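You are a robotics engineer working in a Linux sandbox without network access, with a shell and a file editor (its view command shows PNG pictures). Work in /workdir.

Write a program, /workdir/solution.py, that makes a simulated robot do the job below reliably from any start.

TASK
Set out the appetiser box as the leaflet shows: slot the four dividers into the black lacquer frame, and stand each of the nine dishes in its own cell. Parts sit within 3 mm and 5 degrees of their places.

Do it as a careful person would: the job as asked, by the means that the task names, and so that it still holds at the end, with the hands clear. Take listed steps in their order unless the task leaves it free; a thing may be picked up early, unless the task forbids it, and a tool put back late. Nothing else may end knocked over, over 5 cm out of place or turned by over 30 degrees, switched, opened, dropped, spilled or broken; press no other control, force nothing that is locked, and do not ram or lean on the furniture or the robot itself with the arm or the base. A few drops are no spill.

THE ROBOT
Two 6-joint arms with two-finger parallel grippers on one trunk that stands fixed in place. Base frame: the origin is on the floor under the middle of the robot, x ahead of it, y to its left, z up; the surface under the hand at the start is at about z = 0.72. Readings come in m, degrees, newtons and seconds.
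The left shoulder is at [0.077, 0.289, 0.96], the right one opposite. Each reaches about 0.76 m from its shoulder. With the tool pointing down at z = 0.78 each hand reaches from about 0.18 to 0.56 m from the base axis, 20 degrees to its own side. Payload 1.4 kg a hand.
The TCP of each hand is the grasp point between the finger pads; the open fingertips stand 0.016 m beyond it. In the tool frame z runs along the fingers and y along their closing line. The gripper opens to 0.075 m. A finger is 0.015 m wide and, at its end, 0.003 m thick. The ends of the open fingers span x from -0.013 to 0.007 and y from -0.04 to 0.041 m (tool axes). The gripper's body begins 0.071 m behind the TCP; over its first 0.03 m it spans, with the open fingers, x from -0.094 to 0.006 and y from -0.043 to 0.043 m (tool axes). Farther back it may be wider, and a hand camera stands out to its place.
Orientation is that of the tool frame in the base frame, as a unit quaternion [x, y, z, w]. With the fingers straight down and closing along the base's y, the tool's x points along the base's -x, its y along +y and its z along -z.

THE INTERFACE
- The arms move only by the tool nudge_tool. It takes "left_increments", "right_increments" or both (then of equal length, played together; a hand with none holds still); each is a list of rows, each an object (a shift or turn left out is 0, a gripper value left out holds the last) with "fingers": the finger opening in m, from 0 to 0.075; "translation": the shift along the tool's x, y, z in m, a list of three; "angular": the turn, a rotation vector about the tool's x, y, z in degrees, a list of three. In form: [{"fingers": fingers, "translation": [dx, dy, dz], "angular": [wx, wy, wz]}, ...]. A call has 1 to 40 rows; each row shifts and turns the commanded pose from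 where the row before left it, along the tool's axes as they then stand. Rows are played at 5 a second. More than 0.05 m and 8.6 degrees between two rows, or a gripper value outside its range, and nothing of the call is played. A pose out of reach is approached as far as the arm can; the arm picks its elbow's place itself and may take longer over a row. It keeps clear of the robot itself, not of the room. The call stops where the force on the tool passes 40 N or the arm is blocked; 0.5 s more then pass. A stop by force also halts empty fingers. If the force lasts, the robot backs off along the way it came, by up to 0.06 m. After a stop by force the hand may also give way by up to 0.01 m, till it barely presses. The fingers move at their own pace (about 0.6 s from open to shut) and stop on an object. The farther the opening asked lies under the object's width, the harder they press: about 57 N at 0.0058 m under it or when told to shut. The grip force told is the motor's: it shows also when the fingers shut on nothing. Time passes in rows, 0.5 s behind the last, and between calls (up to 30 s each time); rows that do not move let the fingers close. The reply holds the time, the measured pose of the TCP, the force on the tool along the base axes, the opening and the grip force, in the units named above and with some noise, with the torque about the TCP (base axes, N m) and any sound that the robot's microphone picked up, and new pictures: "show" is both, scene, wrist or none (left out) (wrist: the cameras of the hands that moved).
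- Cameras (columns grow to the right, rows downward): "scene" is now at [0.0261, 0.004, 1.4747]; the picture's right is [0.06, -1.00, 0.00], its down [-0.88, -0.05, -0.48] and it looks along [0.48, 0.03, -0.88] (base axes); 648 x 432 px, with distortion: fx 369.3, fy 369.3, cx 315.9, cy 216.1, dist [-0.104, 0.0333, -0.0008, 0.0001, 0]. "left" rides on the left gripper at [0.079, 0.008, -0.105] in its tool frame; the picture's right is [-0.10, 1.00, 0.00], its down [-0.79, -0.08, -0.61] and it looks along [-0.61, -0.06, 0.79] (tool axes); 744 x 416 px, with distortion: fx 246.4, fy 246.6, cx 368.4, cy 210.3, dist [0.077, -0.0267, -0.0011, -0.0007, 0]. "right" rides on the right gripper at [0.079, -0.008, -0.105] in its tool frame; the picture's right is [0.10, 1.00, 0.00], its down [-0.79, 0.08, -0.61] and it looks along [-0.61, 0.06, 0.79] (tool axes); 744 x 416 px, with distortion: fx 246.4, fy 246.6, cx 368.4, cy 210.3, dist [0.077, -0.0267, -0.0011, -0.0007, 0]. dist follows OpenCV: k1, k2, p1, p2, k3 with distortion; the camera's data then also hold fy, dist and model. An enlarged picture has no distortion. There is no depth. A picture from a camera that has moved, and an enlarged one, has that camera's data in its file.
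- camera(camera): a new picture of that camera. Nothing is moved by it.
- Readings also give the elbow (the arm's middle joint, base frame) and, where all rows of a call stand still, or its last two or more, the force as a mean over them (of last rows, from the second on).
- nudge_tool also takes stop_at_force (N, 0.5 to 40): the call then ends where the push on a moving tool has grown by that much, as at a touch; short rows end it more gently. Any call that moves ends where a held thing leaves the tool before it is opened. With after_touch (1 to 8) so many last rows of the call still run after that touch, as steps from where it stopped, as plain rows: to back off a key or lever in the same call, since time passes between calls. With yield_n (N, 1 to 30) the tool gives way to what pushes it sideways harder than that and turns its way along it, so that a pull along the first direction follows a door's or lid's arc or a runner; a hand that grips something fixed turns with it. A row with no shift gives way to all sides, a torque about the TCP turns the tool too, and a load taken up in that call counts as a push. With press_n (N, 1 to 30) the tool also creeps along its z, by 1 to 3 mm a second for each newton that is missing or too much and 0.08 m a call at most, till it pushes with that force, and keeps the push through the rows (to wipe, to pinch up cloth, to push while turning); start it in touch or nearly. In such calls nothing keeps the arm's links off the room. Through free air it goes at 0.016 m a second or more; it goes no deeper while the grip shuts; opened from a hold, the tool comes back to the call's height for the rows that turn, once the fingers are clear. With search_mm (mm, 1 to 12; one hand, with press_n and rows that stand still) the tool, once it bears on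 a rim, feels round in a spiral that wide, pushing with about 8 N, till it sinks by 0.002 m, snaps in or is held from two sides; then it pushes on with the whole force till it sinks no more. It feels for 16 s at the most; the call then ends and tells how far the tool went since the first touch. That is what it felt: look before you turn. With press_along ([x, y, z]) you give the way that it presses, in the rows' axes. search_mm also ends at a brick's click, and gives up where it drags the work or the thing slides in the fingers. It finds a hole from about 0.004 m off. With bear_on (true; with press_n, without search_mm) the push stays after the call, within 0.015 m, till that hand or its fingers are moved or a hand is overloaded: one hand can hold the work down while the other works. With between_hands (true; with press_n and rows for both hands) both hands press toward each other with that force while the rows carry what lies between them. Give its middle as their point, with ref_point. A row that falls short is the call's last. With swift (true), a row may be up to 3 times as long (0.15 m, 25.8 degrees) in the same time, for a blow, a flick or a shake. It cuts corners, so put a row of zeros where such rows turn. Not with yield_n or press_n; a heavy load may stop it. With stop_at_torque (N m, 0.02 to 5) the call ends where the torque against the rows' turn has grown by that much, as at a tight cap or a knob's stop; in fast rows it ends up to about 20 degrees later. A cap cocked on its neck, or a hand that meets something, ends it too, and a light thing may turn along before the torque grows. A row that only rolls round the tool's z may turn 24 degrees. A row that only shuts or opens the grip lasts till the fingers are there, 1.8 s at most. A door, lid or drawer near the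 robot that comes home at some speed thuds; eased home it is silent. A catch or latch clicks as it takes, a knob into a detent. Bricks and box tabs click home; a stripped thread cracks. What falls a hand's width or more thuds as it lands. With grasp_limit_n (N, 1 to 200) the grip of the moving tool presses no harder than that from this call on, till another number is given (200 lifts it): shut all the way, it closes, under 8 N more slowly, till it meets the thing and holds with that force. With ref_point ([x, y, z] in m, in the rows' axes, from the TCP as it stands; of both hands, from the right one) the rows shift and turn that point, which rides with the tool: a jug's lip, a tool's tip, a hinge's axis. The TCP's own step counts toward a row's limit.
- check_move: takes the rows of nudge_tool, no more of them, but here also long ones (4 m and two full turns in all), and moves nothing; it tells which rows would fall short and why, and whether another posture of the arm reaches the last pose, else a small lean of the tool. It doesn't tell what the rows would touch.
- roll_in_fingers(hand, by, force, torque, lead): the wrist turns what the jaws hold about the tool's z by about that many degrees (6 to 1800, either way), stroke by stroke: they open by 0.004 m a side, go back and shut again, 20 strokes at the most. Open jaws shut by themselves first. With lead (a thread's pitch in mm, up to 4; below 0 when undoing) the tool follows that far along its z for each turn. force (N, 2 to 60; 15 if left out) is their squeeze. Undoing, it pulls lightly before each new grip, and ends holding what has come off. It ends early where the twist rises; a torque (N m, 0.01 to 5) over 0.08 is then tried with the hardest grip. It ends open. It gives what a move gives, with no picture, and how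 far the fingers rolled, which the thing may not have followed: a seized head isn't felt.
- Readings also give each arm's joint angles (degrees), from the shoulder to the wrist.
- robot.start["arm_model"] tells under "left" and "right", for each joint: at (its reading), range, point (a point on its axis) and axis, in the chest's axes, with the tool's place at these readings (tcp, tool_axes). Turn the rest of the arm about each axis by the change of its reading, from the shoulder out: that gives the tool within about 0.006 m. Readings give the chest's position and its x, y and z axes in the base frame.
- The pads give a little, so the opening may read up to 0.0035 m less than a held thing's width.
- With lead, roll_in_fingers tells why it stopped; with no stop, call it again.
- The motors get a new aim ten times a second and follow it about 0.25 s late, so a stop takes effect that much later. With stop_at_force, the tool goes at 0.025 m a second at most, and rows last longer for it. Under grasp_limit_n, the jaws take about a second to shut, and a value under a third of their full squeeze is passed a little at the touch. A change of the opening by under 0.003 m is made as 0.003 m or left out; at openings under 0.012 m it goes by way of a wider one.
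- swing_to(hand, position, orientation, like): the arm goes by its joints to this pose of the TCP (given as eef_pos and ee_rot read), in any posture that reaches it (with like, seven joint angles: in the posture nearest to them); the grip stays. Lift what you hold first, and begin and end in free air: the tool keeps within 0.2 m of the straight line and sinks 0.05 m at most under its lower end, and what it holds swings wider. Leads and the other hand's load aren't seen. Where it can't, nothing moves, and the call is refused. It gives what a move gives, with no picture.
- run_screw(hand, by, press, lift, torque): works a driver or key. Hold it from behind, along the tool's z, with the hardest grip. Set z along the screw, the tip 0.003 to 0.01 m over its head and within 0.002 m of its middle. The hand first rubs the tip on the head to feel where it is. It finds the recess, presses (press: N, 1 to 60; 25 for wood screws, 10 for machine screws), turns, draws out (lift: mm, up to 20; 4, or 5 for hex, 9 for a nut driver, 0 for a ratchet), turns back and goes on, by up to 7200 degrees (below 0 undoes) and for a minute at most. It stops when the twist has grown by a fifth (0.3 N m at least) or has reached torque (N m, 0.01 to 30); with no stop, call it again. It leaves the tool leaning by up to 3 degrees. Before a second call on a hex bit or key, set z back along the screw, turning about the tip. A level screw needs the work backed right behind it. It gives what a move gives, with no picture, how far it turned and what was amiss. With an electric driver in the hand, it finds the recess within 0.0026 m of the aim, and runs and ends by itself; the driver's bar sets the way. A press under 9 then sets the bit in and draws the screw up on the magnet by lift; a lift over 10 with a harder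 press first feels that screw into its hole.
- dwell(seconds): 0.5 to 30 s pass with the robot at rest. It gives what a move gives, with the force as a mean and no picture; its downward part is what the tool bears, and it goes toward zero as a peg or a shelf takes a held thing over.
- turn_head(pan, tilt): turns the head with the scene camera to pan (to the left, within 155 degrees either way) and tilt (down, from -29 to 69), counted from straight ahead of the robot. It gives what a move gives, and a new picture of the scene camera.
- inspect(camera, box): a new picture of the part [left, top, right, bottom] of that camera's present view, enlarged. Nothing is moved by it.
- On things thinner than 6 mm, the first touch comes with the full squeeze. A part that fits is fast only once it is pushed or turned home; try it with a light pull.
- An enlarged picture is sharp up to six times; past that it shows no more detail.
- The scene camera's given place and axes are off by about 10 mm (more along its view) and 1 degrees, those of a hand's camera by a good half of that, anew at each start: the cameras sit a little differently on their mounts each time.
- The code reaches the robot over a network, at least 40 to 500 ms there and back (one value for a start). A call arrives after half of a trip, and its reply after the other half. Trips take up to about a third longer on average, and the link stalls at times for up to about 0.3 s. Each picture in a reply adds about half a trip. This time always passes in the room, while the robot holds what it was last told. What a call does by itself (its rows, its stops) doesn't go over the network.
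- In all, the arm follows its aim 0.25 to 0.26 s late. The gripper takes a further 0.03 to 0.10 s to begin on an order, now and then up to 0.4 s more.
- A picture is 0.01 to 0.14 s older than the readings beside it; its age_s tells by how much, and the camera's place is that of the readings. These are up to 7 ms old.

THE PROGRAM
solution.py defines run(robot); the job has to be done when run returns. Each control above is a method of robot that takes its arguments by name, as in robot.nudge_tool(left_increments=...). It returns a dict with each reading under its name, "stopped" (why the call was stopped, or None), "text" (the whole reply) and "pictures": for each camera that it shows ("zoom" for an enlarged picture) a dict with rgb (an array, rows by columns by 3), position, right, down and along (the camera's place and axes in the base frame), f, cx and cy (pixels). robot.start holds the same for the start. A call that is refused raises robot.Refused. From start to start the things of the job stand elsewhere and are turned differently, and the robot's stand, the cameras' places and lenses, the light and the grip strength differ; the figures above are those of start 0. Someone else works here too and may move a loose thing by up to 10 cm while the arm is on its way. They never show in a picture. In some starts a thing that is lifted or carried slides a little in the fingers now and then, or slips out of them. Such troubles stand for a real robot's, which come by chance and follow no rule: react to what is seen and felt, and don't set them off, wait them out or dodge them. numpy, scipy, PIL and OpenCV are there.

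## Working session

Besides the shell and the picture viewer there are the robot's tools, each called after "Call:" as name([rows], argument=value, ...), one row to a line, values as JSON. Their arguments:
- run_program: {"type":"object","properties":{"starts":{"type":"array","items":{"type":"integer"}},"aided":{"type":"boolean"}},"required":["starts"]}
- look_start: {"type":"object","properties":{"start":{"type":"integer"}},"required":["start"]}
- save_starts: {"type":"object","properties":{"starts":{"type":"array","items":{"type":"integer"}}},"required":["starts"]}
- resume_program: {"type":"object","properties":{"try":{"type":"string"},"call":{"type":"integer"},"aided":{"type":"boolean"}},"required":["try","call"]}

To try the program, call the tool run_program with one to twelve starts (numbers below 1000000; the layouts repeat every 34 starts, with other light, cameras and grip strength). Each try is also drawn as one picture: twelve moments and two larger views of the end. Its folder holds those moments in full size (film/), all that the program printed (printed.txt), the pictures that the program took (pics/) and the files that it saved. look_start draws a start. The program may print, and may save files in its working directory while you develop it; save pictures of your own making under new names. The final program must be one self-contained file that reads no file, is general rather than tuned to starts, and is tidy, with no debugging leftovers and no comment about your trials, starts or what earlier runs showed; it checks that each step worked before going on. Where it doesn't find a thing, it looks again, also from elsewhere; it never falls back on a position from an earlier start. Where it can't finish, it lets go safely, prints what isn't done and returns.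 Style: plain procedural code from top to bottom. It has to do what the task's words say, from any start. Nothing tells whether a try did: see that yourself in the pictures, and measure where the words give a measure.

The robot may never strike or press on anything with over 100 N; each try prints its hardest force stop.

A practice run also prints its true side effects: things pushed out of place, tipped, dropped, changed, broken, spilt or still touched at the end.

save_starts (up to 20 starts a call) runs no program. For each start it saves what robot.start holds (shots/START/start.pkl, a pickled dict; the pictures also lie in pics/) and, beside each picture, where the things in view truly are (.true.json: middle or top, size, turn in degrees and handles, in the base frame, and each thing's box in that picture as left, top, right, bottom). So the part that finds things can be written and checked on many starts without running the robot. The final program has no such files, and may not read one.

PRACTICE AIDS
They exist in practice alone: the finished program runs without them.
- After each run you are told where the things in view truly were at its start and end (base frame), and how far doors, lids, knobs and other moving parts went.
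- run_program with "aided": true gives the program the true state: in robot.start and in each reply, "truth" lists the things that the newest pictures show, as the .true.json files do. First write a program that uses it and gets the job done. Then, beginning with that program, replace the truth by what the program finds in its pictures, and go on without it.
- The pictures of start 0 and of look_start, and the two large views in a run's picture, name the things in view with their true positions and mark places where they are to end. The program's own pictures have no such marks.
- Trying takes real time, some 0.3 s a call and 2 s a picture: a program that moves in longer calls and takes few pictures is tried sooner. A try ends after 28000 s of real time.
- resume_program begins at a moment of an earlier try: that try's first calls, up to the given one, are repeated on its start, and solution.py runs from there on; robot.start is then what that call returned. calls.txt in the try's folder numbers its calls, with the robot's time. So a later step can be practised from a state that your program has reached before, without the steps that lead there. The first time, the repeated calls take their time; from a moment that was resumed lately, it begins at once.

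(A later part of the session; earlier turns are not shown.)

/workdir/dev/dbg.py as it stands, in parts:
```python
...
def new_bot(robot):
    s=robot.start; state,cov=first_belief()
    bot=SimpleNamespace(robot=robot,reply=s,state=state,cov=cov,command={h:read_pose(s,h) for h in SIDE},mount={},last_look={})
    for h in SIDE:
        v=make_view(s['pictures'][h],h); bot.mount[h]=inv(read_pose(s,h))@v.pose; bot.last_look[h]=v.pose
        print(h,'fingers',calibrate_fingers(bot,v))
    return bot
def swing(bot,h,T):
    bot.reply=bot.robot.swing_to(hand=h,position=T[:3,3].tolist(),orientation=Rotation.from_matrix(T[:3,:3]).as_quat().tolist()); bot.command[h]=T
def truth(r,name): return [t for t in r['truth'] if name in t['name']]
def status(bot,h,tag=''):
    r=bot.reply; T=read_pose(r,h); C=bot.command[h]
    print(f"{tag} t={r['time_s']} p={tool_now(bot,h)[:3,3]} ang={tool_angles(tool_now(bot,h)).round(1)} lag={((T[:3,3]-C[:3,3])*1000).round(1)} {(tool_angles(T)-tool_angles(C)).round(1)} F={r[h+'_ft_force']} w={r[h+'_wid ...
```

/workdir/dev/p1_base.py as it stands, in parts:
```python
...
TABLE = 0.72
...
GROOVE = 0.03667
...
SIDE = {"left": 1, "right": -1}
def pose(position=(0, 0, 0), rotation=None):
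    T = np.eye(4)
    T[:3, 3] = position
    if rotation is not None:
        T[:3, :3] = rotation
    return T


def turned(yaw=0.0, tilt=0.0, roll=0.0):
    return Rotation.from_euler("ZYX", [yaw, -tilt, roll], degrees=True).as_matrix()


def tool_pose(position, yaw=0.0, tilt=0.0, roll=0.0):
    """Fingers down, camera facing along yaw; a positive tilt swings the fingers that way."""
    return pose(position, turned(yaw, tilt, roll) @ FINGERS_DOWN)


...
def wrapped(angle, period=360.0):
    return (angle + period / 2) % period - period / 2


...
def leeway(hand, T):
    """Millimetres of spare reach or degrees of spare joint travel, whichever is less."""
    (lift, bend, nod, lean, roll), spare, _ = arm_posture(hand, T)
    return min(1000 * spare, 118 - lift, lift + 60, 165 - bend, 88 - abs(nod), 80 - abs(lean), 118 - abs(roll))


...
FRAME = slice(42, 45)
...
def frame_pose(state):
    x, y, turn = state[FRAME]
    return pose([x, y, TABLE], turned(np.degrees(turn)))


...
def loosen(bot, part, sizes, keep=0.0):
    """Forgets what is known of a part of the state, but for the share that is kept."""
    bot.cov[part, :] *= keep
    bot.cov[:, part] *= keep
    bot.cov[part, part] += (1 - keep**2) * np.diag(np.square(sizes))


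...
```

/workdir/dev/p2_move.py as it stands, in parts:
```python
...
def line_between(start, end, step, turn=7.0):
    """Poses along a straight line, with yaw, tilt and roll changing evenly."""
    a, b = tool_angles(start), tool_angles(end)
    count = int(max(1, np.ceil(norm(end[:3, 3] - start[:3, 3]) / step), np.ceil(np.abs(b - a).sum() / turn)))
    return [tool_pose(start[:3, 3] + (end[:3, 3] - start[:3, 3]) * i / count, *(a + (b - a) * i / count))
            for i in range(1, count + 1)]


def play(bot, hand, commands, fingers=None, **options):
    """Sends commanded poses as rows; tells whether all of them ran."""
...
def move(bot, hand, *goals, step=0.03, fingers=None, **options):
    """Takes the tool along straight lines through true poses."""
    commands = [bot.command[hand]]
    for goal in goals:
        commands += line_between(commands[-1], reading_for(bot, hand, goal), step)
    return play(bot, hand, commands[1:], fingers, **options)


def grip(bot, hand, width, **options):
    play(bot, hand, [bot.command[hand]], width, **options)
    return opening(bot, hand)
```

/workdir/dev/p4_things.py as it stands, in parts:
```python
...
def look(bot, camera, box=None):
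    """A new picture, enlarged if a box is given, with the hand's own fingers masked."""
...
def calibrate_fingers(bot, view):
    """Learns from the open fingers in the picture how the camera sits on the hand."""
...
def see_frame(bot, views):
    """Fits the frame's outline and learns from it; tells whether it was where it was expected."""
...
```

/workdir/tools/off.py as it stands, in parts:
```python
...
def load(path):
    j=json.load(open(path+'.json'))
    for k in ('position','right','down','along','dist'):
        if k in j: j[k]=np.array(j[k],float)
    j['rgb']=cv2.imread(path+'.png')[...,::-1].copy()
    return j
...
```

```bash
cd /workdir && cat dev/p3_see.py dev/p4_things.py dev/dbg.py dev/e1.py; cat tools/mk.sh tools/mont.py tools/off.py
```

```text
# ---------------------------------------------------------------- pictures

def make_view(picture, camera):
    axes = Rotation.from_matrix(np.array([picture["right"], picture["down"], picture["along"]]).T)
    return SimpleNamespace(
        camera=camera, pose=pose(picture["position"], axes.as_matrix()), rgb=picture["rgb"],
        tone=cv2.GaussianBlur(np.sqrt(picture["rgb"].astype(np.float32) + 4), (0, 0), 0.7),
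        focal=np.array([picture["f"], picture.get("fy", picture["f"])]),
        centre=np.array([picture["cx"], picture["cy"]]), dist=picture.get("dist"),
        size=np.array(picture["rgb"].shape[1::-1]), hidden=np.zeros(picture["rgb"].shape[:2], np.uint8))


def project(view, points):
    """Pixels of points that are given in the camera's axes."""
    xy = points[..., :2] / np.maximum(points[..., 2:], 1e-3)
    if view.dist is not None:
        k1, k2, p1, p2 = view.dist[:4]
        x, y = np.clip(xy[..., 0], -2, 2), np.clip(xy[..., 1], -2, 2)
        r2 = np.minimum(x * x + y * y, 3.2)
        xy = xy * (1 + k1 * r2 + k2 * r2 * r2)[..., None] + np.stack(
            [2 * p1 * x * y + p2 * (r2 + 2 * x * x), p1 * (r2 + 2 * y * y) + 2 * p2 * x * y], -1)
    return xy * view.focal + view.centre


def sample(image, pixels):
    pixels = pixels.astype(np.float32)
    return cv2.remap(image, pixels[..., 0], pixels[..., 1], cv2.INTER_LINEAR, borderMode=cv2.BORDER_REPLICATE)


def is_clear(view, pixels):
    inside = (pixels > 2).all(-1) & (pixels < view.size - 3).all(-1)
    column, row = np.moveaxis(np.clip(np.round(pixels), 0, view.size - 1).astype(int), -1, 0)
    return inside & (view.hidden[row, column] == 0)


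def hide(view, points, margin):
    """Marks the convex hull of points (camera's axes) as covered."""
    pixels = np.clip(project(view, points[points[:, 2] > 0.01]), -5000, 5000)
    if len(pixels) > 2:
        hull = cv2.convexHull(np.round(pixels).astype(np.int32))
        cv2.fillConvexPoly(view.hidden, hull, 1)
        cv2.polylines(view.hidden, [hull], True, 1, int(2 * margin + 1))


def edge(start, end, count):
    """Points on a straight edge, each with the edge's direction."""
    start, end = np.array(start, float), np.array(end, float)
    points = start + ((np.arange(count) + 0.5) / count)[:, None] * (end - start)
    return np.hstack([points, np.tile((end - start) / norm(end - start), (count, 1))])


def edge_profiles(view, T, edges, tint, span):
    """For each model point in view: the contrast along its normal, and how the pose shifts it there.

    With a tint, contrast is the rise of that colour mix across the edge, from its left to its
    right; without one, any change of colour counts.
    """
    pixels = project(view, apply(T, edges[:, :3]))
    usable = (apply(T, edges[:, :3])[:, 2] > 0.02) & is_clear(view, pixels)
    points, along, pixels = edges[usable, :3], edges[usable, 3:], pixels[usable]
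    steps = np.arange(-span, span + 0.01, 0.25 if span < 8 else 0.5)
    if not len(points):
        return steps, np.zeros((0, len(steps))), np.zeros((0, 6))
    tangent = project(view, apply(T, points + 1e-5 * along)) - pixels
    normal = tangent[:, ::-1] * [-1, 1] / (norm(tangent, axis=1, keepdims=True) + 1e-12)
    slope = np.stack([((project(view, apply(T @ twist(1e-6 * e), points)) - pixels) * normal).sum(1) / 1e-6
                      for e in np.eye(6)], 1)
    line = pixels[:, None] + steps[None, :, None] * normal[:, None]
    change = sample(view.tone, line + normal[:, None]) - sample(view.tone, line - normal[:, None])
    contrast = norm(change, axis=2) / 1.5 if tint is None else np.maximum(change @ np.float32(tint), 0)
    return steps, contrast * is_clear(view, line), slope


def search_edges(view, T, edges, tint, cov, span):
    """Coarse stage: the likeliest pose near T, by drawing poses in ever narrower rounds."""
    steps, contrast, slope = edge_profiles(view, T, edges, tint, span)
    if len(slope) < 8:
        return T
    strength = np.tanh(contrast / 2.0).astype(np.float32)
    random, prior = np.random.default_rng(0), inv(cov)
    mean, width = np.zeros(6), cov
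    for blur in span * np.array([0.16, 0.11, 0.08, 0.05, 0.035, 0.025]):
        soft = cv2.GaussianBlur(strength, (0, 1), max(blur, 0.6) / (steps[1] - steps[0]))
        draws = random.multivariate_normal(mean, width, 1500, check_valid="ignore")
        index = np.round((draws @ slope.T + span) / (steps[1] - steps[0])).astype(int)
        score = (soft[np.arange(len(slope)), np.clip(index, 0, len(steps) - 1)].sum(1) / (soft.max() + 1e-6)
                 - 0.5 * ((draws @ prior) * draws).sum(1))
        best = draws[np.argsort(-score)[:50]]
        mean, width = best.mean(0), 1.3 * np.cov(best.T) + 1e-5 * cov
    return T @ twist(mean)


def fit_edges(views, guess, cov, outline, tint=None, coarse=(45, 18)):
    """Fits the pose of a thing in the camera's axes to pictures taken from one place.

    outline(eye) gives the thing's visible edges. The result holds the pose, the weight of the
    evidence for it, and how many of the edge points in view were found where the pose puts them.
    """
    T, prior = guess, inv(cov)
    for span in coarse:
        T = search_edges(views[0], T, outline(inv(T)[:3, 3]), tint, cov * (span / coarse[0]) ** 2, span)
    for span in (6, 3, 2):
        offsets, trust, rows = [], [], []
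        for view in views:
            steps, contrast, slope = edge_profiles(view, T, outline(inv(T)[:3, 3]), tint, span)
            peak = np.clip((contrast * np.exp(-0.5 * (steps / span) ** 2)).argmax(1), 1, len(steps) - 2)
            before, top, after = (contrast[np.arange(len(peak)), peak + i] for i in (-1, 0, 1))
            vertex = np.clip(0.5 * (before - after) / np.minimum(before - 2 * top + after, -1e-6), -2, 2)
            offsets.append(steps[peak] + 0.25 * vertex)
            trust.append(np.tanh(top / 1.5) ** 2 * (top > 0.35))
            rows.append(slope)
        offsets, trust, slope = np.concatenate(offsets), np.concatenate(trust), np.vstack(rows)
        drift, change = untwist(inv(guess) @ T), np.zeros(6)
        for round_ in range(8):
            miss = offsets - slope @ change
            weights = trust / (1 + (miss / max(0.5, span / 2 / (round_ + 1))) ** 2) ** 2 / 0.6**2
            weight = slope.T @ (slope * weights[:, None])
            change = np.linalg.solve(weight + prior, slope.T @ (weights * offsets) - prior @ drift)
        T = T @ twist(change)
    drift = untwist(inv(guess) @ T)
    found = int(((np.abs(miss) < 0.8) & (trust > 0.1)).sum())
    return SimpleNamespace(pose=T, weight=weight, found=found, share=found / max(len(miss), 1),
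                           surprise=float(np.sqrt(drift @ prior @ drift)))


# ---------------------------------------------------------------- the fingers and the frame in pictures

BRIGHTNESS = (0.33, 0.33, 0.33)
FINGER_CORNERS = np.array([  # in the tool's axes, y counted outward from the pad
    [0.0056, 0.0, 0.0160], [0.0071, 0.0026, 0.0158], [0.0106, 0.0055, -0.0164], [0.0133, 0.0197, -0.0580],
    [0.0137, 0.0, -0.0664], [-0.0049, 0.0, 0.0174], [-0.0422, 0.0, -0.0383], [0.0137, 0.0260, -0.0664]])


def finger_corners(width, side):
    return (FINGER_CORNERS + [0, width / 2, 0]) * [1, side, 1]


def finger_outline(width):
    edges = []
    for side in (-1, 1):
        corners = finger_corners(width, side)
        for a, b, count in ((0, 1, 3), (1, 2, 14), (2, 3, 16), (0, 4, 14), (5, 6, 24)):
            edges.append(edge(corners[a], corners[a] + 0.85 * (corners[b] - corners[a]), count))
    return np.vstack(edges)


def box_corners(low, high):
    return np.array([[x, y, z] for x in (low[0], high[0]) for y in (low[1], high[1]) for z in (low[2], high[2])])


def hide_gripper(bot, view):
    tool = inv(camera_on_tool(bot, bot.state, view.camera))
    margin = 3.5 * view.focal[0] / 246
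    for side in (-1, 1):
        corners = finger_corners(opening(bot, view.camera), side)
        hide(view, apply(tool, corners[[0, 1, 2, 4, 5, 6]]), margin)
        hide(view, apply(tool, corners[[2, 3, 4, 6, 7]]), margin)
    hide(view, apply(tool, box_corners([-0.03, -0.075, -0.12], [0.015, 0.075, -0.062])), margin)


def look(bot, camera, box=None):
    """A new picture, enlarged if a box is given, with the hand's own fingers masked."""
    if box is None:
        view = make_view(bot.robot.camera(camera=camera)["pictures"][camera], camera)
    else:
        view = make_view(bot.robot.inspect(camera=camera, box=[int(v) for v in box])["pictures"]["zoom"], camera)
    if camera in SIDE:
        hide_gripper(bot, view)
        travel = norm(untwist(inv(bot.last_look[camera]) @ view.pose) * [1, 1, 1, 0.2, 0.2, 0.2])
        loosen(bot, PLAY[camera], PLAY_SIZE, keep=0.2 + 0.8 * np.exp(-travel / 0.03))
        bot.last_look[camera] = view.pose
    return view


def calibrate_fingers(bot, view):
    """Learns from the open fingers in the picture how the camera sits on the hand."""
    hand = view.camera

    def predict(state):
        return inv(camera_on_tool(bot, state, hand))

    bare = SimpleNamespace(**{**vars(view), "hidden": np.zeros_like(view.hidden)})
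    guess, H = slopes(predict, bot.state)
    fit = fit_edges([bare], guess, H @ bot.cov @ H.T + spread(0.001, 0.2),
                    lambda eye: finger_outline(opening(bot, hand)), coarse=(30, 10))
    if fit.share > 0.8:
        learn(bot, predict, fit)
    return fit.share > 0.8


def frame_outline(eye):
    edges = []
    for quarter in range(4):
        turn = pose(rotation=turned(90 * quarter))
        height = 0.0 if eye @ turn[:3, 0] > FRAME_HALF else FRAME_TOP
        edges.append(edge(apply(turn, [FRAME_HALF, -0.114, height]), apply(turn, [FRAME_HALF, 0.114, height]), 70))
    return np.vstack(edges)


def see_frame(bot, views):
    """Fits the frame's outline and learns from it; tells whether it was where it was expected."""
    def predict(state):
        return inv(true_camera(bot, state, views[0])) @ frame_pose(state)

    guess, H = slopes(predict, bot.state)
    fit = fit_edges(views, guess, 2 * H @ bot.cov @ H.T + spread(0.001, 0.2), frame_outline, BRIGHTNESS)
    debug("frame", views, fit, frame_outline)
    if fit.found < 40 or fit.share < 0.5:
        return False
    learn(bot, predict, fit)
    return True


import pickle
np.set_printoptions(precision=4,suppress=True,linewidth=170)
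DBG={'n':0,'save':True}
def debug(tag,views,fit,outline):
    DBG['n']+=1
    print(f"[{DBG['n']}] {tag} found={fit.found} share={fit.share:.2f} surprise={fit.surprise:.1f}")
    if not DBG['save']: return
    for i,v in enumerate(views):
        im=(255*(v.rgb/255.)**0.7).astype(np.uint8)[...,::-1].copy()
        E=outline(inv(fit.pose)[:3,3]); X=apply(fit.pose,E[:,:3]); uv=project(v,X[X[:,2]>0.02]); ok=is_clear(v,uv)
        for u,o in zip(uv,ok):
            if (np.abs(u)<2000).all(): cv2.circle(im,tuple(np.round(u*16).astype(int).tolist()),12,(0,255,0) if o else (255,0,255),-1,cv2.LINE_AA,4)
        cv2.imwrite(f"d{DBG['n']:03d}_{tag}{i}.jpg",im)
def new_bot(robot):
    s=robot.start; state,cov=first_belief()
    bot=SimpleNamespace(robot=robot,reply=s,state=state,cov=cov,command={h:read_pose(s,h) for h in SIDE},mount={},last_look={})
    for h in SIDE:
        v=make_view(s['pictures'][h],h); bot.mount[h]=inv(read_pose(s,h))@v.pose; bot.last_look[h]=v.pose
        print(h,'fingers',calibrate_fingers(bot,v))
    return bot
def swing(bot,h,T):
    bot.reply=bot.robot.swing_to(hand=h,position=T[:3,3].tolist(),orientation=Rotation.from_matrix(T[:3,:3]).as_quat().tolist()); bot.command[h]=T
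def truth(r,name): return [t for t in r['truth'] if name in t['name']]
def status(bot,h,tag=''):
    r=bot.reply; T=read_pose(r,h); C=bot.command[h]
    print(f"{tag} t={r['time_s']} p={tool_now(bot,h)[:3,3]} ang={tool_angles(tool_now(bot,h)).round(1)} lag={((T[:3,3]-C[:3,3])*1000).round(1)} {(tool_angles(T)-tool_angles(C)).round(1)} F={r[h+'_ft_force']} w={r[h+'_width']} g={r[h+'_finger_force']} {r['stopped'] or ''}")
def run(robot):
    bot=new_bot(robot)
    for h,s in SIDE.items(): swing(bot,h,tool_pose([0.25,s*0.45,1.0]))
    r=robot.turn_head(pan=0,tilt=58)
    F=truth(r,'frame')[0]; c=np.array(F['centre']); yaw=wrapped(F['yaw'],90)
    bot.state[FRAME]=[c[0],c[1],np.radians(yaw)]; loosen(bot,FRAME,[0.001,0.001,0.01])
    red=np.array(truth(r,'red')[-1]['centre']); pale=np.array(truth(r,'pale')[-1]['centre'])
    h='left'
    for y,t,ro in ((-45,-10,0),(-90,0,8),(0,5,-8)):
        move(bot,h,tool_pose(c+[0,0,0.10]-turned(yaw+y)@[0.04,0,0],yaw+y,t,ro)); status(bot,h)
        v=look(bot,h); calibrate_fingers(bot,v); see_frame(bot,[v]); print(np.degrees(bot.state[:6]),bot.state[MOUNT[h]],bot.state[FRAME])
    g=red+[-0.04,0,0.011-0.011+0.016]
    move(bot,h,tool_pose(g+[0,0,0.08]),tool_pose(g+[0,0,0.035]),fingers=0.035); status(bot,h); look(bot,h)
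    move(bot,h,tool_pose(g),step=0.01); status(bot,h); look(bot,h)
    grip(bot,h,0); status(bot,h,'shut'); look(bot,h)
    move(bot,h,tool_pose(g+[0,0,0.05]),step=0.01); status(bot,h,'up')
    Fp=frame_pose(bot.state)
    over=lambda z:Fp@tool_pose([-GROOVE,0.04,z],-90)
    move(bot,h,over(0.03+0.05),over(0.03+0.027+0.008)); status(bot,h,'over')
    v=look(bot,h); see_frame(bot,[v])
    z=look(bot,h,[250,0,498,139])
    robot.camera(camera='scene'); robot.inspect(camera='scene',box=[240,150,420,270])
#!/bin/bash
cd /workdir; cat dev/p[0-9]_*.py dev/dbg.py dev/$1.py > solution.py
import sys,cv2,numpy as np
# usage: mont.py cols scale gamma files...
cols=int(sys.argv[1]); sc=float(sys.argv[2]); g=float(sys.argv[3])
ims=[cv2.imread(f) for f in sys.argv[4:]]
ims=[cv2.resize(i,None,fx=sc,fy=sc,interpolation=cv2.INTER_AREA if sc<1 else cv2.INTER_CUBIC) for i in ims]
H=max(i.shape[0] for i in ims); W=max(i.shape[1] for i in ims)
rows=(len(ims)+cols-1)//cols
out=np.zeros((rows*H,cols*W,3),np.uint8)
for k,i in enumerate(ims):
    out[k//cols*H:k//cols*H+i.shape[0],k%cols*W:k%cols*W+i.shape[1]]=(255*(i/255.)**g).astype(np.uint8)
cv2.imwrite('/workdir/tmp/a.png',out)
import json,cv2,numpy as np
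from scipy.spatial.transform import Rotation as Rot
from scipy import ndimage as ndi
np.set_printoptions(precision=4,suppress=True,linewidth=170)
def load(path):
    j=json.load(open(path+'.json'))
    for k in ('position','right','down','along','dist'):
        if k in j: j[k]=np.array(j[k],float)
    j['rgb']=cv2.imread(path+'.png')[...,::-1].copy()
    return j
def camT(p):
    T=np.eye(4); T[:3,:3]=Rot.from_matrix(np.array([p['right'],p['down'],p['along']]).T).as_matrix(); T[:3,3]=p['position']; return T
def proj(p,Xc):
    x=Xc[...,0]/Xc[...,2]; y=Xc[...,1]/Xc[...,2]
    if p.get('dist') is not None:
        k1,k2,p1,p2,k3=p['dist']; r2=x*x+y*y; s=1+k1*r2+k2*r2*r2+k3*r2**3
        x,y=x*s+2*p1*x*y+p2*(r2+2*x*x),y*s+p1*(r2+2*y*y)+2*p2*x*y
    return np.stack([p['f']*x+p['cx'],p.get('fy',p['f'])*y+p['cy']],-1)
def tf(T,X): return np.asarray(X)@T[:3,:3].T+T[:3,3]
def mk(p,yaw=0):
    T=np.eye(4); T[:3,:3]=Rot.from_euler('z',yaw,degrees=True).as_matrix(); T[:3,3]=p; return T
def pert(v):
    T=np.eye(4); T[:3,:3]=Rot.from_rotvec(v[3:]).as_matrix(); T[:3,3]=v[:3]; return T
def samp(img,uv): return cv2.remap(img,uv[...,0].astype(np.float32),uv[...,1].astype(np.float32),cv2.INTER_LINEAR)
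def fit_outline(pics,T,radii=(30,15,6,3,2),mask=None):
    # T: frame -> camera
    from scipy.optimize import least_squares
    s=np.linspace(-0.112,0.112,80); P=[];N=[]
    for k in range(4):
        Rk=Rot.from_euler('z',90*k,degrees=True).as_matrix()
        P.append(np.c_[np.full_like(s,0.117),s,np.full_like(s,0.03)]@Rk.T); N.append(np.tile(Rk[:,1],(len(s),1)))
    P=np.vstack(P);N=np.vstack(N)
    for rad in radii:
        obs=[]
        for p in pics:
            g=cv2.GaussianBlur(p['rgb'].astype(np.float32).mean(2),(0,0),0.8)
            Xc=tf(T,P); uv=proj(p,Xc); t=proj(p,tf(T,P+N*1e-4))-uv; t/=np.linalg.norm(t,axis=1)[:,None]; n=np.c_[t[:,1],-t[:,0]]
            c=proj(p,tf(T,P*[0.99,0.99,1]))-uv; n*=-np.sign((n*c).sum(1))[:,None]
            ok=(Xc[:,2]>0.02)&(np.hypot(Xc[:,0],Xc[:,1])<1.7*Xc[:,2])&(uv[:,0]>4)&(uv[:,1]>4)&(uv[:,0]<g.shape[1]-5)&(uv[:,1]<g.shape[0]-5)
            if mask: ok&=mask(Xc)
            if not ok.any(): continue
            o=np.arange(-rad*p['f']/246,rad*p['f']/246+.01,0.25)
            pr=samp(g,uv[ok][:,None]+o[None,:,None]*n[ok][:,None]); d=pr[:,4:]-pr[:,:-4]; oo=(o[4:]+o[:-4])/2
            k=d.argmax(1); good=d.max(1)>8
            obs.append((p,P[ok][good],(uv[ok]+oo[k][:,None]*n[ok])[good],n[ok][good]))
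        def res(v): return np.concatenate([((proj(p,tf(T@pert(v),X))-u)*n).sum(1) for p,X,u,n in obs]+[v[:3]/0.02,v[3:]/0.1])
        r=least_squares(res,np.zeros(6),loss='cauchy',f_scale=max(0.4,rad/6),x_scale=[1e-3]*3+[1e-2]*3); T=T@pert(r.x)
    return T,np.median(np.abs(r.fun)),len(r.fun)
def rectify(p,T,x0,x1,y0,y1,z,res=1e-4):
    xs=np.arange(x0,x1,res); ys=np.arange(y0,y1,res); X,Y=np.meshgrid(xs,ys)
    return samp(p['rgb'],proj(p,tf(T,np.stack([X,Y,np.full_like(X,z)],-1))))
```

```bash
cd /workdir && ls runs/010_start2 runs/010_start2/* | head -60; cat runs/010_start2/printed.txt; cat runs/010_start2/calls.txt | cut -c1-400
```

```text
runs/010_start2/calls.txt
runs/010_start2/d001_frame0.jpg
runs/010_start2/d002_frame0.jpg
runs/010_start2/d003_frame0.jpg
runs/010_start2/d004_frame0.jpg
runs/010_start2/film.png
runs/010_start2/printed.txt
runs/010_start2/solution.py

runs/010_start2:
calls.txt
d001_frame0.jpg
d002_frame0.jpg
d003_frame0.jpg
d004_frame0.jpg
film
film.png
pics
printed.txt
solution.py

runs/010_start2/film:
00_0s.png
01_4s.png
02_4s.png
03_11s.png
04_11s.png
05_18s.png
06_18s.png
07_26s.png
08_26s.png
09_27s.png
10_27s.png
11_27s.png

runs/010_start2/pics:
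000_left.json
000_left.png
000_right.json
000_right.png
000_scene.json
000_scene.png
003_scene.json
003_scene.png
005_left.json
005_left.png
008_left.json
008_left.png
010_left.json
010_left.png
013_left.json
013_left.png
015_left.json
015_left.png
017_left.json
017_left.png
021_left.json
021_left.png
022_zoom.json
022_zoom.png
left fingers True
right fingers True
 t=8.3 p=[0.4043 0.0346 0.8504] ang=[-37.2  -7.9  -0.1] lag=[-15.5  39.4  15.4] [ 3.8  2.1 -0.1] F=[-4.3, 3.0, -0.3] w=0.075 g=0.0 
[1] frame found=160 share=0.98 surprise=1.3
[-0.2894 -0.3108 -0.8031  0.8184 -1.9642  1.0038] [ 0.0016  0.0021  0.0007 -0.0094  0.0023 -0.0016] [ 0.4498 -0.0308  0.0709]
 t=11.0 p=[0.4295 0.0549 0.8484] ang=[-81.8   0.6   9. ] lag=[-18.   45.8  13.7] [4.2 0.6 0.9] F=[3.6, -2.4, -1.1] w=0.075 g=0.1 
[2] frame found=129 share=0.99 surprise=2.7
[-0.3163 -0.9923  0.3017  1.3028 -2.2005  1.2039] [ 0.0015  0.0021  0.0005 -0.0092  0.0026 -0.0023] [ 0.4496 -0.0306  0.0682]
 t=15.1 p=[0.3933 0.0085 0.8473] ang=[ 7.6  5.5 -8.6] lag=[-16.1  42.   13.3] [ 3.6  0.4 -0.6] F=[1.8, -0.8, -1.0] w=0.075 g=0.1 
[3] frame found=183 share=0.94 surprise=3.8
[-0.5422  0.2388 -1.327   1.8597 -2.4898  1.1507] [ 0.0014  0.002   0.0006 -0.0097  0.0031 -0.0025] [ 0.4496 -0.0305  0.0658]
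 t=18.2 p=[0.3228 0.2315 0.7996] ang=[ 4.   0.7 -1.1] lag=[-27.1  37.   13.3] [ 4.   0.8 -1.1] F=[-0.7, -0.4, 1.5] w=0.035 g=0.1 
 t=19.8 p=[0.3218 0.2323 0.7625] ang=[ 3.9  0.6 -1. ] lag=[-28.2  37.8  11.3] [ 3.9  0.7 -1. ] F=[-0.5, -0.6, 3.6] w=0.035 g=0.0 
shut t=21.1 p=[0.3206 0.2333 0.7619] ang=[ 4.   0.5 -0.9] lag=[-29.4  38.8  10.7] [ 4.   0.6 -0.9] F=[0.6, -0.2, 0.8] w=0.0 g=38.5 
up t=22.9 p=[0.3193 0.2334 0.8118] ang=[ 4.   0.5 -0.9] lag=[-30.7  38.8  10.4] [ 4.   0.6 -0.9] F=[0.1, 0.2, -1.0] w=0.0 g=38.6 
over t=26.3 p=[0.3942 0.049  0.8005] ang=[-82.    0.8   0.6] lag=[-17.   42.   15.3] [4.2 0.8 0.5] F=[-3.2, 2.6, 0.9] w=0.0 g=38.7 
[4] frame found=138 share=0.85 surprise=3.0
1 1.8 s swing_to
2 3.0 s swing_to
3 4.2 s turn_head
4 8.3 s nudge_tool
5 8.4 s camera
6 11.0 s nudge_tool
7 11.1 s camera
8 15.1 s nudge_tool
9 15.2 s camera
10 18.2 s nudge_tool
11 18.3 s camera
12 19.8 s nudge_tool
13 19.9 s camera
14 21.1 s nudge_tool
15 21.2 s camera
16 22.9 s nudge_tool
17 26.3 s nudge_tool
18 26.4 s camera
19 26.7 s inspect
20 26.8 s camera
21 27.0 s inspect
```

```bash
cd /workdir && cat > dev/e2.py <<'EOF'
def run(robot):
    bot=new_bot(robot)
    h='left'
    status(bot,h,'start')
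    for h,s in SIDE.items():
        swing(bot,h,tool_pose([0.25,s*0.45,1.0])); status(bot,h,'swung'); print(bot.reply['text'][:600])
    for h,s in SIDE.items():
        bot.reply=robot.dwell(seconds=1.0); status(bot,h,'dwell')
        play(bot,h,[bot.command[h]]); status(bot,h,'zero row')
        C=bot.command[h]
        play(bot,h,line_between(C,tool_pose([0.35,s*0.45,0.9]),0.03)); status(bot,h,'moved')
        play(bot,h,line_between(bot.command[h],tool_pose([0.35,s*0.1,0.9]),0.03)); status(bot,h,'moved'); print(bot.reply['text'][:600])
        play(bot,h,line_between(bot.command[h],tool_pose([0.35,s*0.4,0.9]),0.03)); status(bot,h,'moved')
EOF
tools/mk.sh e2
```

```text
(no output)
```

Call:
run_program(starts=[2], aided=true)

```text
start 2: the program ran to its end; ended at 22 s after 12 calls; force stops 0; side effects: none; picture: runs/011_start2/film.png
truly, at the start (base frame, m): lacquer frame middle [0.45, -0.031, 0.735], turned -86.0 degrees; red divider middle [0.39, 0.298, 0.735], turned 0.0 degrees; pale divider middle [0.39, 0.246, 0.735], turned 0.0 degrees; red divider middle [0.39, 0.194, 0.735], turned 0.0 degrees; pale divider middle [0.39, 0.142, 0.735], turned 0.0 degrees; edamame dish middle [0.608, -0.342, 0.742], turned 167.0 degrees; tofu dish middle [0.505, -0.355, 0.742], turned 154.0 degrees; pumpkin dish middle [0.486, -0.21, 0.742], turned 71.0 degrees; black bean dish middle [0.386, -0.283, 0.742], turned 103.0 degrees; radish dish middle [0.342, -0.37, 0.742], turned 106.0 degrees; roe dish middle [0.247, -0.154, 0.742], turned 110.0 degrees; omelette dish middle [0.231, -0.393, 0.742], turned 145.0 degrees; cucumber dish middle [0.257, -0.299, 0.742], turned -105.0 degrees; plum dish middle [0.336, -0.498, 0.742],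 turned -51.0 degrees
truly, at the end (base frame, m): lacquer frame middle [0.45, -0.031, 0.735], turned -86.0 degrees; red divider middle [0.39, 0.298, 0.735], turned 0.0 degrees; pale divider middle [0.39, 0.246, 0.735], turned 0.0 degrees; red divider middle [0.39, 0.194, 0.735], turned 0.0 degrees; pale divider middle [0.39, 0.142, 0.735], turned 0.0 degrees; edamame dish middle [0.608, -0.342, 0.742], turned 167.0 degrees; tofu dish middle [0.505, -0.355, 0.742], turned 154.0 degrees; pumpkin dish middle [0.486, -0.21, 0.742], turned 71.0 degrees; black bean dish middle [0.386, -0.283, 0.742], turned 103.0 degrees; radish dish middle [0.342, -0.37, 0.742], turned 106.0 degrees; roe dish middle [0.247, -0.154, 0.742], turned 110.0 degrees; omelette dish middle [0.231, -0.393, 0.742], turned 145.0 degrees; cucumber dish middle [0.257, -0.299, 0.742], turned -105.0 degrees; plum dish middle [0.336, -0.498, 0.742], turned -51.0 degrees; sushi boat leaflet middle [0.38, 0.741, 0.873], turned 180.0 degrees
4.6 p=[0.2507 0.4512 1.    ] ang=[0.2 0.1 0.6] lag=[0.7 1.2 0. ] [0.2 0.1 0.6] F=[1.4, 1.6, 0.5] w=0.075 g=0.0 
zero row t=5.4 p=[0.2507 0.4512 1.    ] ang=[0.2 0.1 0.6] lag=[0.7 1.2 0. ] [0.2 0.1 0.6] F=[1.4, 1.2, 1.0] w=0.075 g=0.0 
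moved t=7.0 p=[0.3502 0.4499 0.9017] ang=[-0.3 -0.1  0.2] lag=[ 0.2 -0.1  1.7] [-0.3 -0.1  0.2] F=[-1.9, -1.4, -0.2] w=0.075 g=0.1 
moved t=10.0 p=[0.3503 0.0984 0.903 ] ang=[-0.2  0.  -0.3] lag=[ 0.3 -1.6  3. ] [-0.2  0.  -0.3] F=[-2.5, 1.8, -0.1] w=0.075 g=0.0 
time_s: 10.0
left_eef_pos: [0.3503, 0.0984, 0.903]
left_ee_rot: [0.002, 1.0, -0.003, 0.0]
left_ft_force: [-2.5, 1.8, -0.1]
left_ft_torque: [-0.04, 0.01, -0.06]
left_width: 0.075
left_finger_force: 0.0
left_joint angles: [30.9, 27.6, 0.0, 87.7, 64.5, 89.6, 30.7]
left_elbow: [0.182, 0.227, 1.1941]
right_eef_pos: [0.2503, -0.4514, 1.0002]
right_ee_rot: [0.003, 1.0, -0.002, 0.0]
right_ft_force: [0.7, -1.2, 0.6]
right_ft_torque: [-0.01, 0.04, 0.0]
right_width: 0.075
right_finger_force: 0.0
right_joint angles: [-32.8, 1.5, 0.0, 98.6, 79.9, 90.2, -32.5]
right_elbow: [0.0831, -0.315, 1.224]
left joint
moved t=12.6 p=[0.3518 0.3996 0.902 ] ang=[0.3 0.2 0.5] lag=[ 1.8 -0.4  2. ] [0.3 0.2 0.5] F=[-2.8, -0.6, -0.4] w=0.075 g=0.0 
dwell t=14.2 p=[ 0.2503 -0.4513  1.0002] ang=[-0.3  0.  -0.2] lag=[ 0.3 -1.3  0.2] [-0.3  0.  -0.2] F=[1.7, -1.0, 1.1] w=0.075 g=0.0 
zero row t=15.0 p=[ 0.2503 -0.4513  1.0002] ang=[-0.3  0.  -0.2] lag=[ 0.3 -1.3  0.2] [-0.3  0.  -0.2] F=[1.7, -0.7, 1.1] w=0.075 g=0.3 
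moved t=16.6 p=[ 0.3466 -0.451   0.9018] ang=[ 0.1 -0.1  0. ] lag=[-3.4 -1.   1.8] [ 0.1 -0.1  0. ] F=[-3.3, 0.8, -0.9] w=0.075 g=0.0 
moved t=19.6 p=[ 0.3473 -0.0992  0.8998] ang=[0.2 0.  0.6] lag=[-2.7  0.8 -0.2] [0.2 0.  0.6] F=[-3.5, -2.1, -0.6] w=0.075 g=0.1 
time_s: 19.6
left_eef_pos: [0.3519, 0.3999, 0.9021]
left_ee_rot: [-0.003, 1.0, 0.004, 0.002]
left_ft_force: [-2.7, 0.1, 0.1]
left_ft_torque: [0.02, 0.0, 0.0]
left_width: 0.075
left_finger_force: 0.0
left_joint angles: [-16.4, 19.0, 0.0, 100.1, 60.5, 90.4, -16.1]
left_elbow: [0.162, 0.3299, 1.2099]
right_eef_pos: [0.3473, -0.0992, 0.8998]
right_ee_rot: [-0.002, 1.0, 0.005, 0.0]
right_ft_force: [-3.5, -2.1, -0.6]
right_ft_torque: [0.03, -0.02, 0.03]
right_width: 0.075
right_finger_force: 0.1
right_joint angles: [31.0, 27.0, 0.0, 89.3, 63.3, 89.5, 30.9]
right_elbow: [0.18, -0.228, 1.1949]
right j
moved t=22.2 p=[ 0.3498 -0.4005  0.9002] ang=[-0.3  0.2 -0.2] lag=[-0.2 -0.5  0.2] [-0.3  0.2 -0.2] F=[-0.2, -0.3, -0.4] w=0.075 g=0.2
```

```bash
cd /workdir && cat > tools/lay.py <<'EOF'
import json,glob,numpy as np
def layout(n):
    things={}
    for f in sorted(glob.glob(f'/workdir/shots/{n}/pics/*.true.json')):
        j=json.load(open(f)); j=j['things'] if isinstance(j,dict) and 'things' in j else j
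        for t in j:
            c=t.get('centre') or t.get('top')
            things[(t['name'],round(c[1],2) if 'divider' in t['name'] else 0)]=t
    return list(things.values())
if __name__=='__main__':
    for n in range(34):
        L=layout(n); F=[t for t in L if 'frame' in t['name']]; D=[t['centre'] for t in L if 'divider' in t['name']]; S=np.array([t['centre'] for t in L if 'dish' in t['name']])
        print(n,'frame',np.round(F[0]['centre'][:2],2) if F else None,round((F[0]['yaw']+45)%90-45) if F else None,'rack',D[0][0] if D else None,min(d[1] for d in D) if D else None,len(D),'dishes',len(S),S[:,:2].min(0).round(2),S[:,:2].max(0).round(2))
EOF
python3 tools/lay.py; head -c 700 shots/2/pics/000_scene.true.json
cat > tmp/reach.py <<'EOF'
exec(open('/workdir/dev/p1_base.py').read())
def lee(x,y,yaw,tau,o):
    F=pose([x,y,TABLE],turned(yaw)); L=[]
    for d in (-90,0):
        for s in (-1,1):
            for t,z in ((tau-7,0.04),(tau,0.03),(tau-7,0.07)):
                L.append(leeway('left',F@pose(rotation=turned(d))@tool_pose([o,s*GROOVE,z],0,t)))
    return min(L)
for tau,o in ((21,0.06),(28,0.06)):
  print(tau,o,'x=',np.arange(0.28,0.52,0.02).round(2))
  for y in np.arange(0.12,-0.1,-0.03): print(round(y,2),[round(lee(x,y,0,tau,o)) for x in np.arange(0.28,0.52,0.02)])
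  print([[round(leeway('left',tool_pose([x+o,y,z],0,tau))) for y in (0.14,0.25,0.35,0.5)] for x in (0.39,0.54) for z in (0.75,0.83)])
EOF
python3 tmp/reach.py
```

```text
0 frame [0.57 0.12] 29 rack 0.44 0.292 4 dishes 9 [ 0.26 -0.36] [0.7 0.1]
1 frame [0.52 0.09] 2 rack 0.44 0.242 4 dishes 9 [ 0.26 -0.46] [0.66 0.12]
2 frame [ 0.45 -0.03] 4 rack 0.39 0.142 4 dishes 9 [ 0.23 -0.5 ] [ 0.61 -0.15]
3 frame [0.36 0.02] -15 rack 0.39 0.192 4 dishes 9 [ 0.28 -0.48] [ 0.68 -0.08]
4 frame [ 0.55 -0.08] 2 rack 0.44 0.142 4 dishes 9 [ 0.26 -0.54] [0.63 0.03]
5 frame [0.62 0.12] -8 rack 0.49 0.292 4 dishes 9 [ 0.34 -0.36] [0.63 0.13]
6 frame [ 0.57 -0.  ] 9 rack 0.44 0.192 4 dishes 9 [ 0.26 -0.46] [ 0.7  -0.02]
7 frame [0.57 0.  ] -5 rack 0.44 0.192 4 dishes 9 [ 0.28 -0.46] [0.66 0.01]
8 frame [0.62 0.02] -7 rack 0.54 0.192 4 dishes 9 [ 0.36 -0.43] [ 0.78 -0.05]
9 frame [ 0.44 -0.04] -15 rack 0.49 0.142 4 dishes 9 [ 0.31 -0.49] [ 0.66 -0.16]
10 frame [0.49 0.02] -8 rack 0.39 0.192 4 dishes 9 [ 0.22 -0.4 ] [0.54 0.06]
11 frame [0.52 0.15] -2 rack 0.44 0.292 4 dishes 9 [ 0.28 -0.35] [0.64 0.04]
12 frame [ 0.54 -0.02] 36 rack 0.44 0.192 4 dishes 9 [ 0.26 -0.44] [ 0.62 -0.02]
13 frame [0.56 0.12] -7 rack 0.54 0.292 4 dishes 9 [ 0.38 -0.4 ] [ 0.73 -0.07]
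14 frame [0.47 0.08] -2 rack 0.39 0.242 4 dishes 9 [ 0.23 -0.4 ] [ 0.66 -0.04]
15 frame [0.52 0.12] -9 rack 0.44 0.292 4 dishes 9 [ 0.29 -0.34] [0.67 0.12]
16 frame [0.55 0.12] -15 rack 0.49 0.292 4 dishes 9 [ 0.32 -0.34] [0.68 0.08]
17 frame [0.48 0.05] 2 rack 0.39 0.242 4 dishes 9 [ 0.24 -0.32] [0.62 0.1 ]
18 frame [ 0.55 -0.02] -4 rack 0.44 0.142 4 dishes 9 [ 0.26 -0.48] [0.6  0.04]
19 frame [0.5  0.12] -21 rack 0.54 0.292 4 dishes 9 [ 0.38 -0.4 ] [ 0.73 -0.04]
20 frame [0.55 0.05] 27 rack 0.44 0.242 4 dishes 9 [ 0.26 -0.41] [0.62 0.1 ]
21 frame [ 0.52 -0.03] 3 rack 0.44 0.142 4 dishes 9 [ 0.29 -0.49] [ 0.74 -0.05]
22 frame [ 0.47 -0.03] 4 rack 0.44 0.142 4 dishes 9 [ 0.28 -0.54] [ 0.66 -0.17]
23 frame [ 0.53 -0.09] 2 rack 0.44 0.192 4 dishes 9 [ 0.25 -0.47] [ 0.6  -0.08]
24 frame [ 0.67 -0.02] 0 rack 0.54 0.192 4 dishes 9 [ 0.4  -0.44] [0.73 0.02]
25 frame [0.62 0.12] 2 rack 0.49 0.342 4 dishes 9 [ 0.31 -0.32] [0.74 0.25]
26 frame [0.56 0.09] -3 rack 0.44 0.292 4 dishes 9 [ 0.26 -0.35] [ 0.6  -0.09]
27 frame [0.64 0.04] -6 rack 0.54 0.242 4 dishes 9 [ 0.4  -0.43] [0.72 0.15]
28 frame [0.54 0.02] 13 rack 0.44 0.192 4 dishes 9 [ 0.26 -0.41] [ 0.62 -0.06]
29 frame [0.54 0.1 ] -16 rack 0.44 0.292 4 dishes 9 [ 0.27 -0.33] [0.62 0.12]
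30 frame [ 0.6  -0.03] 28 rack 0.49 0.192 4 dishes 9 [ 0.32 -0.46] [0.71 0.11]
31 frame [0.43 0.11] 6 rack 0.39 0.292 4 dishes 9 [ 0.23 -0.36] [ 0.56 -0.04]
32 frame [0.58 0.07] -2 rack 0.49 0.242 4 dishes 9 [ 0.33 -0.41] [0.66 0.16]
33 frame [0.53 0.07] 3 rack 0.44 0.242 4 dishes 9 [ 0.27 -0.37] [0.62 0.18]
{"time_s": 0.0, "things": [{"name": "lacquer frame", "centre": [0.45, -0.031, 0.735], "size": [0.234, 0.234, 0.03], "yaw": -86.0, "tilt": 0, "foot_top_z": [0.72, 0.75], "box": [240, 148, 355, 254]}, {"name": "red divider", "centre": [0.39, 0.298, 0.735], "size": [0.223, 0.005, 0.022], "yaw": 0.0, "tilt": 0, "foot_top_z": [0.724, 0.746], "box": [154, 202, 163, 287]}, {"name": "pale divider", "centre": [0.39, 0.246, 0.735], "size": [0.223, 0.005, 0.022], "yaw": 0.0, "tilt": 0, "foot_top_z": [0.724, 0.746], "box": [177, 193, 184, 284]}, {"name": "red divider", "centre": [0.39, 0.194, 0.735], "size": [0.223, 0.005, 0.022], "yaw": 0.0, "tilt": 0, "foot_top_z": [0.724, 0.746], "box": [200, 190, 2021 0.06 x= [0.28 0.3  0.32 0.34 0.36 0.38 0.4  0.42 0.44 0.46 0.48 0.5 ]
0.12 [29, 32, 36, 40, 44, 48, 45, 41, 37, 33, 19, 1]
0.09 [34, 38, 41, 45, 49, 46, 43, 39, 34, 23, 6, -12]
0.06 [40, 44, 47, 49, 46, 43, 39, 35, 25, 8, -9, -26]
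0.03 [45, 49, 49, 46, 43, 40, 35, 24, 8, -8, -24, -41]
0.0 [48, 46, 44, 42, 39, 35, 21, 6, -10, -25, -41, -58]
-0.03 [43, 41, 39, 36, 28, 15, 1, -14, -29, -44, -59, -75]
-0.06 [38, 35, 30, 18, 6, -7, -21, -34, -49, -63, -78, -93]
-0.09 [27, 17, 6, -6, -18, -30, -43, -56, -69, -84, -98, -113]
[[60, 50, 50, 66], [59, 55, 55, 55], [16, 39, 39, 3], [5, 27, 27, -8]]
28 0.06 x= [0.28 0.3  0.32 0.34 0.36 0.38 0.4  0.42 0.44 0.46 0.48 0.5 ]
0.12 [23, 27, 31, 35, 39, 44, 49, 48, 44, 39, 34, 17]
0.09 [28, 32, 36, 40, 44, 49, 50, 46, 42, 37, 23, 5]
0.06 [34, 38, 41, 45, 49, 51, 48, 44, 39, 27, 10, -8]
0.03 [39, 43, 47, 51, 52, 49, 45, 41, 28, 11, -5, -22]
0.0 [46, 49, 53, 51, 49, 45, 41, 26, 10, -6, -22, -38]
-0.03 [51, 49, 48, 46, 43, 36, 22, 7, -8, -23, -39, -55]
-0.06 [45, 44, 42, 38, 26, 14, 1, -13, -27, -42, -58, -73]
-0.09 [39, 35, 25, 14, 2, -9, -22, -35, -48, -62, -77, -92]
[[52, 42, 42, 57], [56, 47, 47, 62], [44, 60, 60, 30], [34, 55, 55, 20]]
```

```bash
cd /workdir && cat > tmp/reach.py <<'EOF'
exec(open('/workdir/dev/p1_base.py').read())
def lee(x,y,yaw,tau,o):
    F=pose([x,y,TABLE],turned(yaw)); L=[]
    for d in (-90,0):
        for s in (-1,1):
            for t,z in ((tau+6,0.04),(tau-2,0.03),(tau+6,0.08)):
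                L.append(leeway('left',F@pose(rotation=turned(d))@tool_pose([o,s*GROOVE,z],0,t)))
    return min(L)
for tau,o in ((0,-0.06),(8,-0.06),(15,-0.06)):
  print(tau,o,'x=',np.arange(0.32,0.58,0.02).round(2))
  for y in np.arange(0.12,-0.1,-0.03): print(round(y,2),[round(lee(x,y,0,tau,o)) for x in np.arange(0.32,0.58,0.02)])
  print([[round(leeway('left',tool_pose([x+o,y,z],0,tau))) for y in (0.14,0.25,0.35,0.5)] for x in (0.39,0.54) for z in (0.75,0.83)])
EOF
python3 tmp/reach.py
```

```text
0 -0.06 x= [0.32 0.34 0.36 0.38 0.4  0.42 0.44 0.46 0.48 0.5  0.52 0.54 0.56]
0.12 [28, 32, 36, 41, 44, 41, 37, 34, 30, 25, 10, -9, -28]
0.09 [32, 36, 41, 45, 42, 39, 36, 32, 28, 18, 0, -19, -38]
0.06 [37, 41, 45, 43, 41, 37, 34, 30, 24, 6, -12, -31, -49]
0.03 [43, 46, 44, 41, 38, 35, 31, 26, 9, -8, -26, -43, -61]
0.0 [45, 43, 42, 39, 35, 31, 26, 11, -6, -23, -40, -58, -75]
-0.03 [41, 39, 37, 34, 30, 25, 9, -7, -23, -39, -56, -73, -90]
-0.06 [36, 34, 31, 28, 19, 6, -10, -25, -41, -57, -73, -89, -106]
-0.09 [30, 27, 19, 7, -5, -17, -30, -44, -59, -75, -91, -107, -123]
[[52, 42, 42, 55], [42, 45, 45, 40], [33, 39, 39, 29], [20, 26, 26, 15]]
8 -0.06 x= [0.32 0.34 0.36 0.38 0.4  0.42 0.44 0.46 0.48 0.5  0.52 0.54 0.56]
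0.12 [21, 25, 29, 33, 38, 42, 41, 37, 33, 28, 20, 1, -19]
0.09 [26, 29, 33, 37, 42, 44, 40, 37, 32, 27, 11, -8, -27]
0.06 [31, 35, 38, 42, 46, 43, 39, 35, 31, 19, 1, -18, -37]
0.03 [37, 40, 44, 48, 45, 42, 38, 34, 25, 7, -11, -29, -48]
0.0 [42, 46, 49, 46, 43, 40, 36, 28, 11, -7, -24, -42, -60]
-0.03 [47, 46, 45, 43, 40, 36, 29, 12, -4, -21, -39, -56, -74]
-0.06 [42, 41, 40, 37, 34, 27, 11, -5, -21, -37, -54, -71, -88]
-0.09 [36, 35, 33, 26, 15, 3, -9, -23, -39, -55, -71, -87, -104]
[[43, 33, 33, 49], [49, 39, 39, 49], [47, 53, 53, 44], [34, 39, 39, 31]]
15 -0.06 x= [0.32 0.34 0.36 0.38 0.4  0.42 0.44 0.46 0.48 0.5  0.52 0.54 0.56]
0.12 [15, 19, 23, 27, 31, 35, 40, 40, 36, 31, 25, 8, -12]
0.09 [20, 24, 27, 31, 35, 39, 44, 40, 36, 31, 20, 1, -19]
0.06 [26, 29, 32, 36, 40, 44, 44, 40, 36, 30, 11, -8, -27]
0.03 [31, 35, 38, 42, 46, 47, 43, 39, 34, 19, 1, -18, -36]
0.0 [36, 40, 45, 48, 49, 46, 42, 38, 25, 7, -11, -29, -47]
-0.03 [42, 46, 50, 50, 48, 44, 39, 28, 11, -6, -24, -42, -60]
-0.06 [47, 46, 46, 45, 43, 40, 29, 12, -4, -21, -39, -56, -73]
-0.09 [41, 41, 40, 38, 32, 21, 9, -5, -21, -37, -54, -71, -88]
[[36, 26, 26, 43], [42, 32, 32, 48], [59, 65, 65, 56], [46, 51, 51, 42]]
```

```bash
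cd /workdir && cat > dev/e3.py <<'EOF'
def run(robot):
    bot=new_bot(robot)
    for h,s in SIDE.items(): swing(bot,h,tool_pose([0.25,s*0.45,1.0]))
    r=robot.turn_head(pan=0,tilt=58)
    F=truth(r,'frame')[0]; c=np.array(F['centre']); yaw=wrapped(F['yaw'],90)
    bot.state[FRAME]=[c[0],c[1],np.radians(yaw)]; loosen(bot,FRAME,[0.001,0.001,0.01])
    red=np.array(truth(r,'red')[-1]['centre']); pale=np.array(truth(r,'pale')[-1]['centre'])
    h='left'
    for y,t,ro in ((-45,0,0),(-90,8,8),(0,8,-8)):
        ok=move(bot,h,tool_pose(c+[0,0,0.10]-turned(yaw+y)@[0.06,0,0],yaw+y,t,ro)); status(bot,h,str(ok))
        v=look(bot,h); calibrate_fingers(bot,v); see_frame(bot,[v])
    g=red+[-0.06,0,0.011-0.011+0.017]
    move(bot,h,tool_pose(g+[0,0,0.08],0,8),tool_pose(g+[0,0,0.035],0,8),fingers=0.035); status(bot,h); look(bot,h)
    move(bot,h,tool_pose(g,0,8),step=0.01); status(bot,h); look(bot,h)
    grip(bot,h,0); status(bot,h,'shut'); look(bot,h)
    move(bot,h,tool_pose(g+[0,0,0.05],0,8),step=0.01); status(bot,h,'up')
    Fp=frame_pose(bot.state)
    over=lambda z:Fp@pose(rotation=turned(-90))@tool_pose([-0.054,-GROOVE,z],0,14)
    move(bot,h,over(0.10),over(0.03+0.028+0.005+0.008)); status(bot,h,'over')
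    v=look(bot,h); see_frame(bot,[v])
    z=look(bot,h,[230,0,478,139])
    Fp=frame_pose(bot.state)
    move(bot,h,over(0.03+0.028+0.005-0.005),step=0.004); status(bot,h,'in')
    v=look(bot,h); see_frame(bot,[v])
    z=look(bot,h,[230,0,478,139])
    move(bot,h,over(0.15))
    play(bot,h,line_between(bot.command[h],tool_pose([0.6,-0.2,0.9],-60,0),0.03)); print(bot.reply['stopped'],[l for l in bot.reply['text'].split('\n') if not l.startswith(('left_','right_'))], bot.reply.keys())
EOF
tools/mk.sh e3
```

```text
(no output)
```

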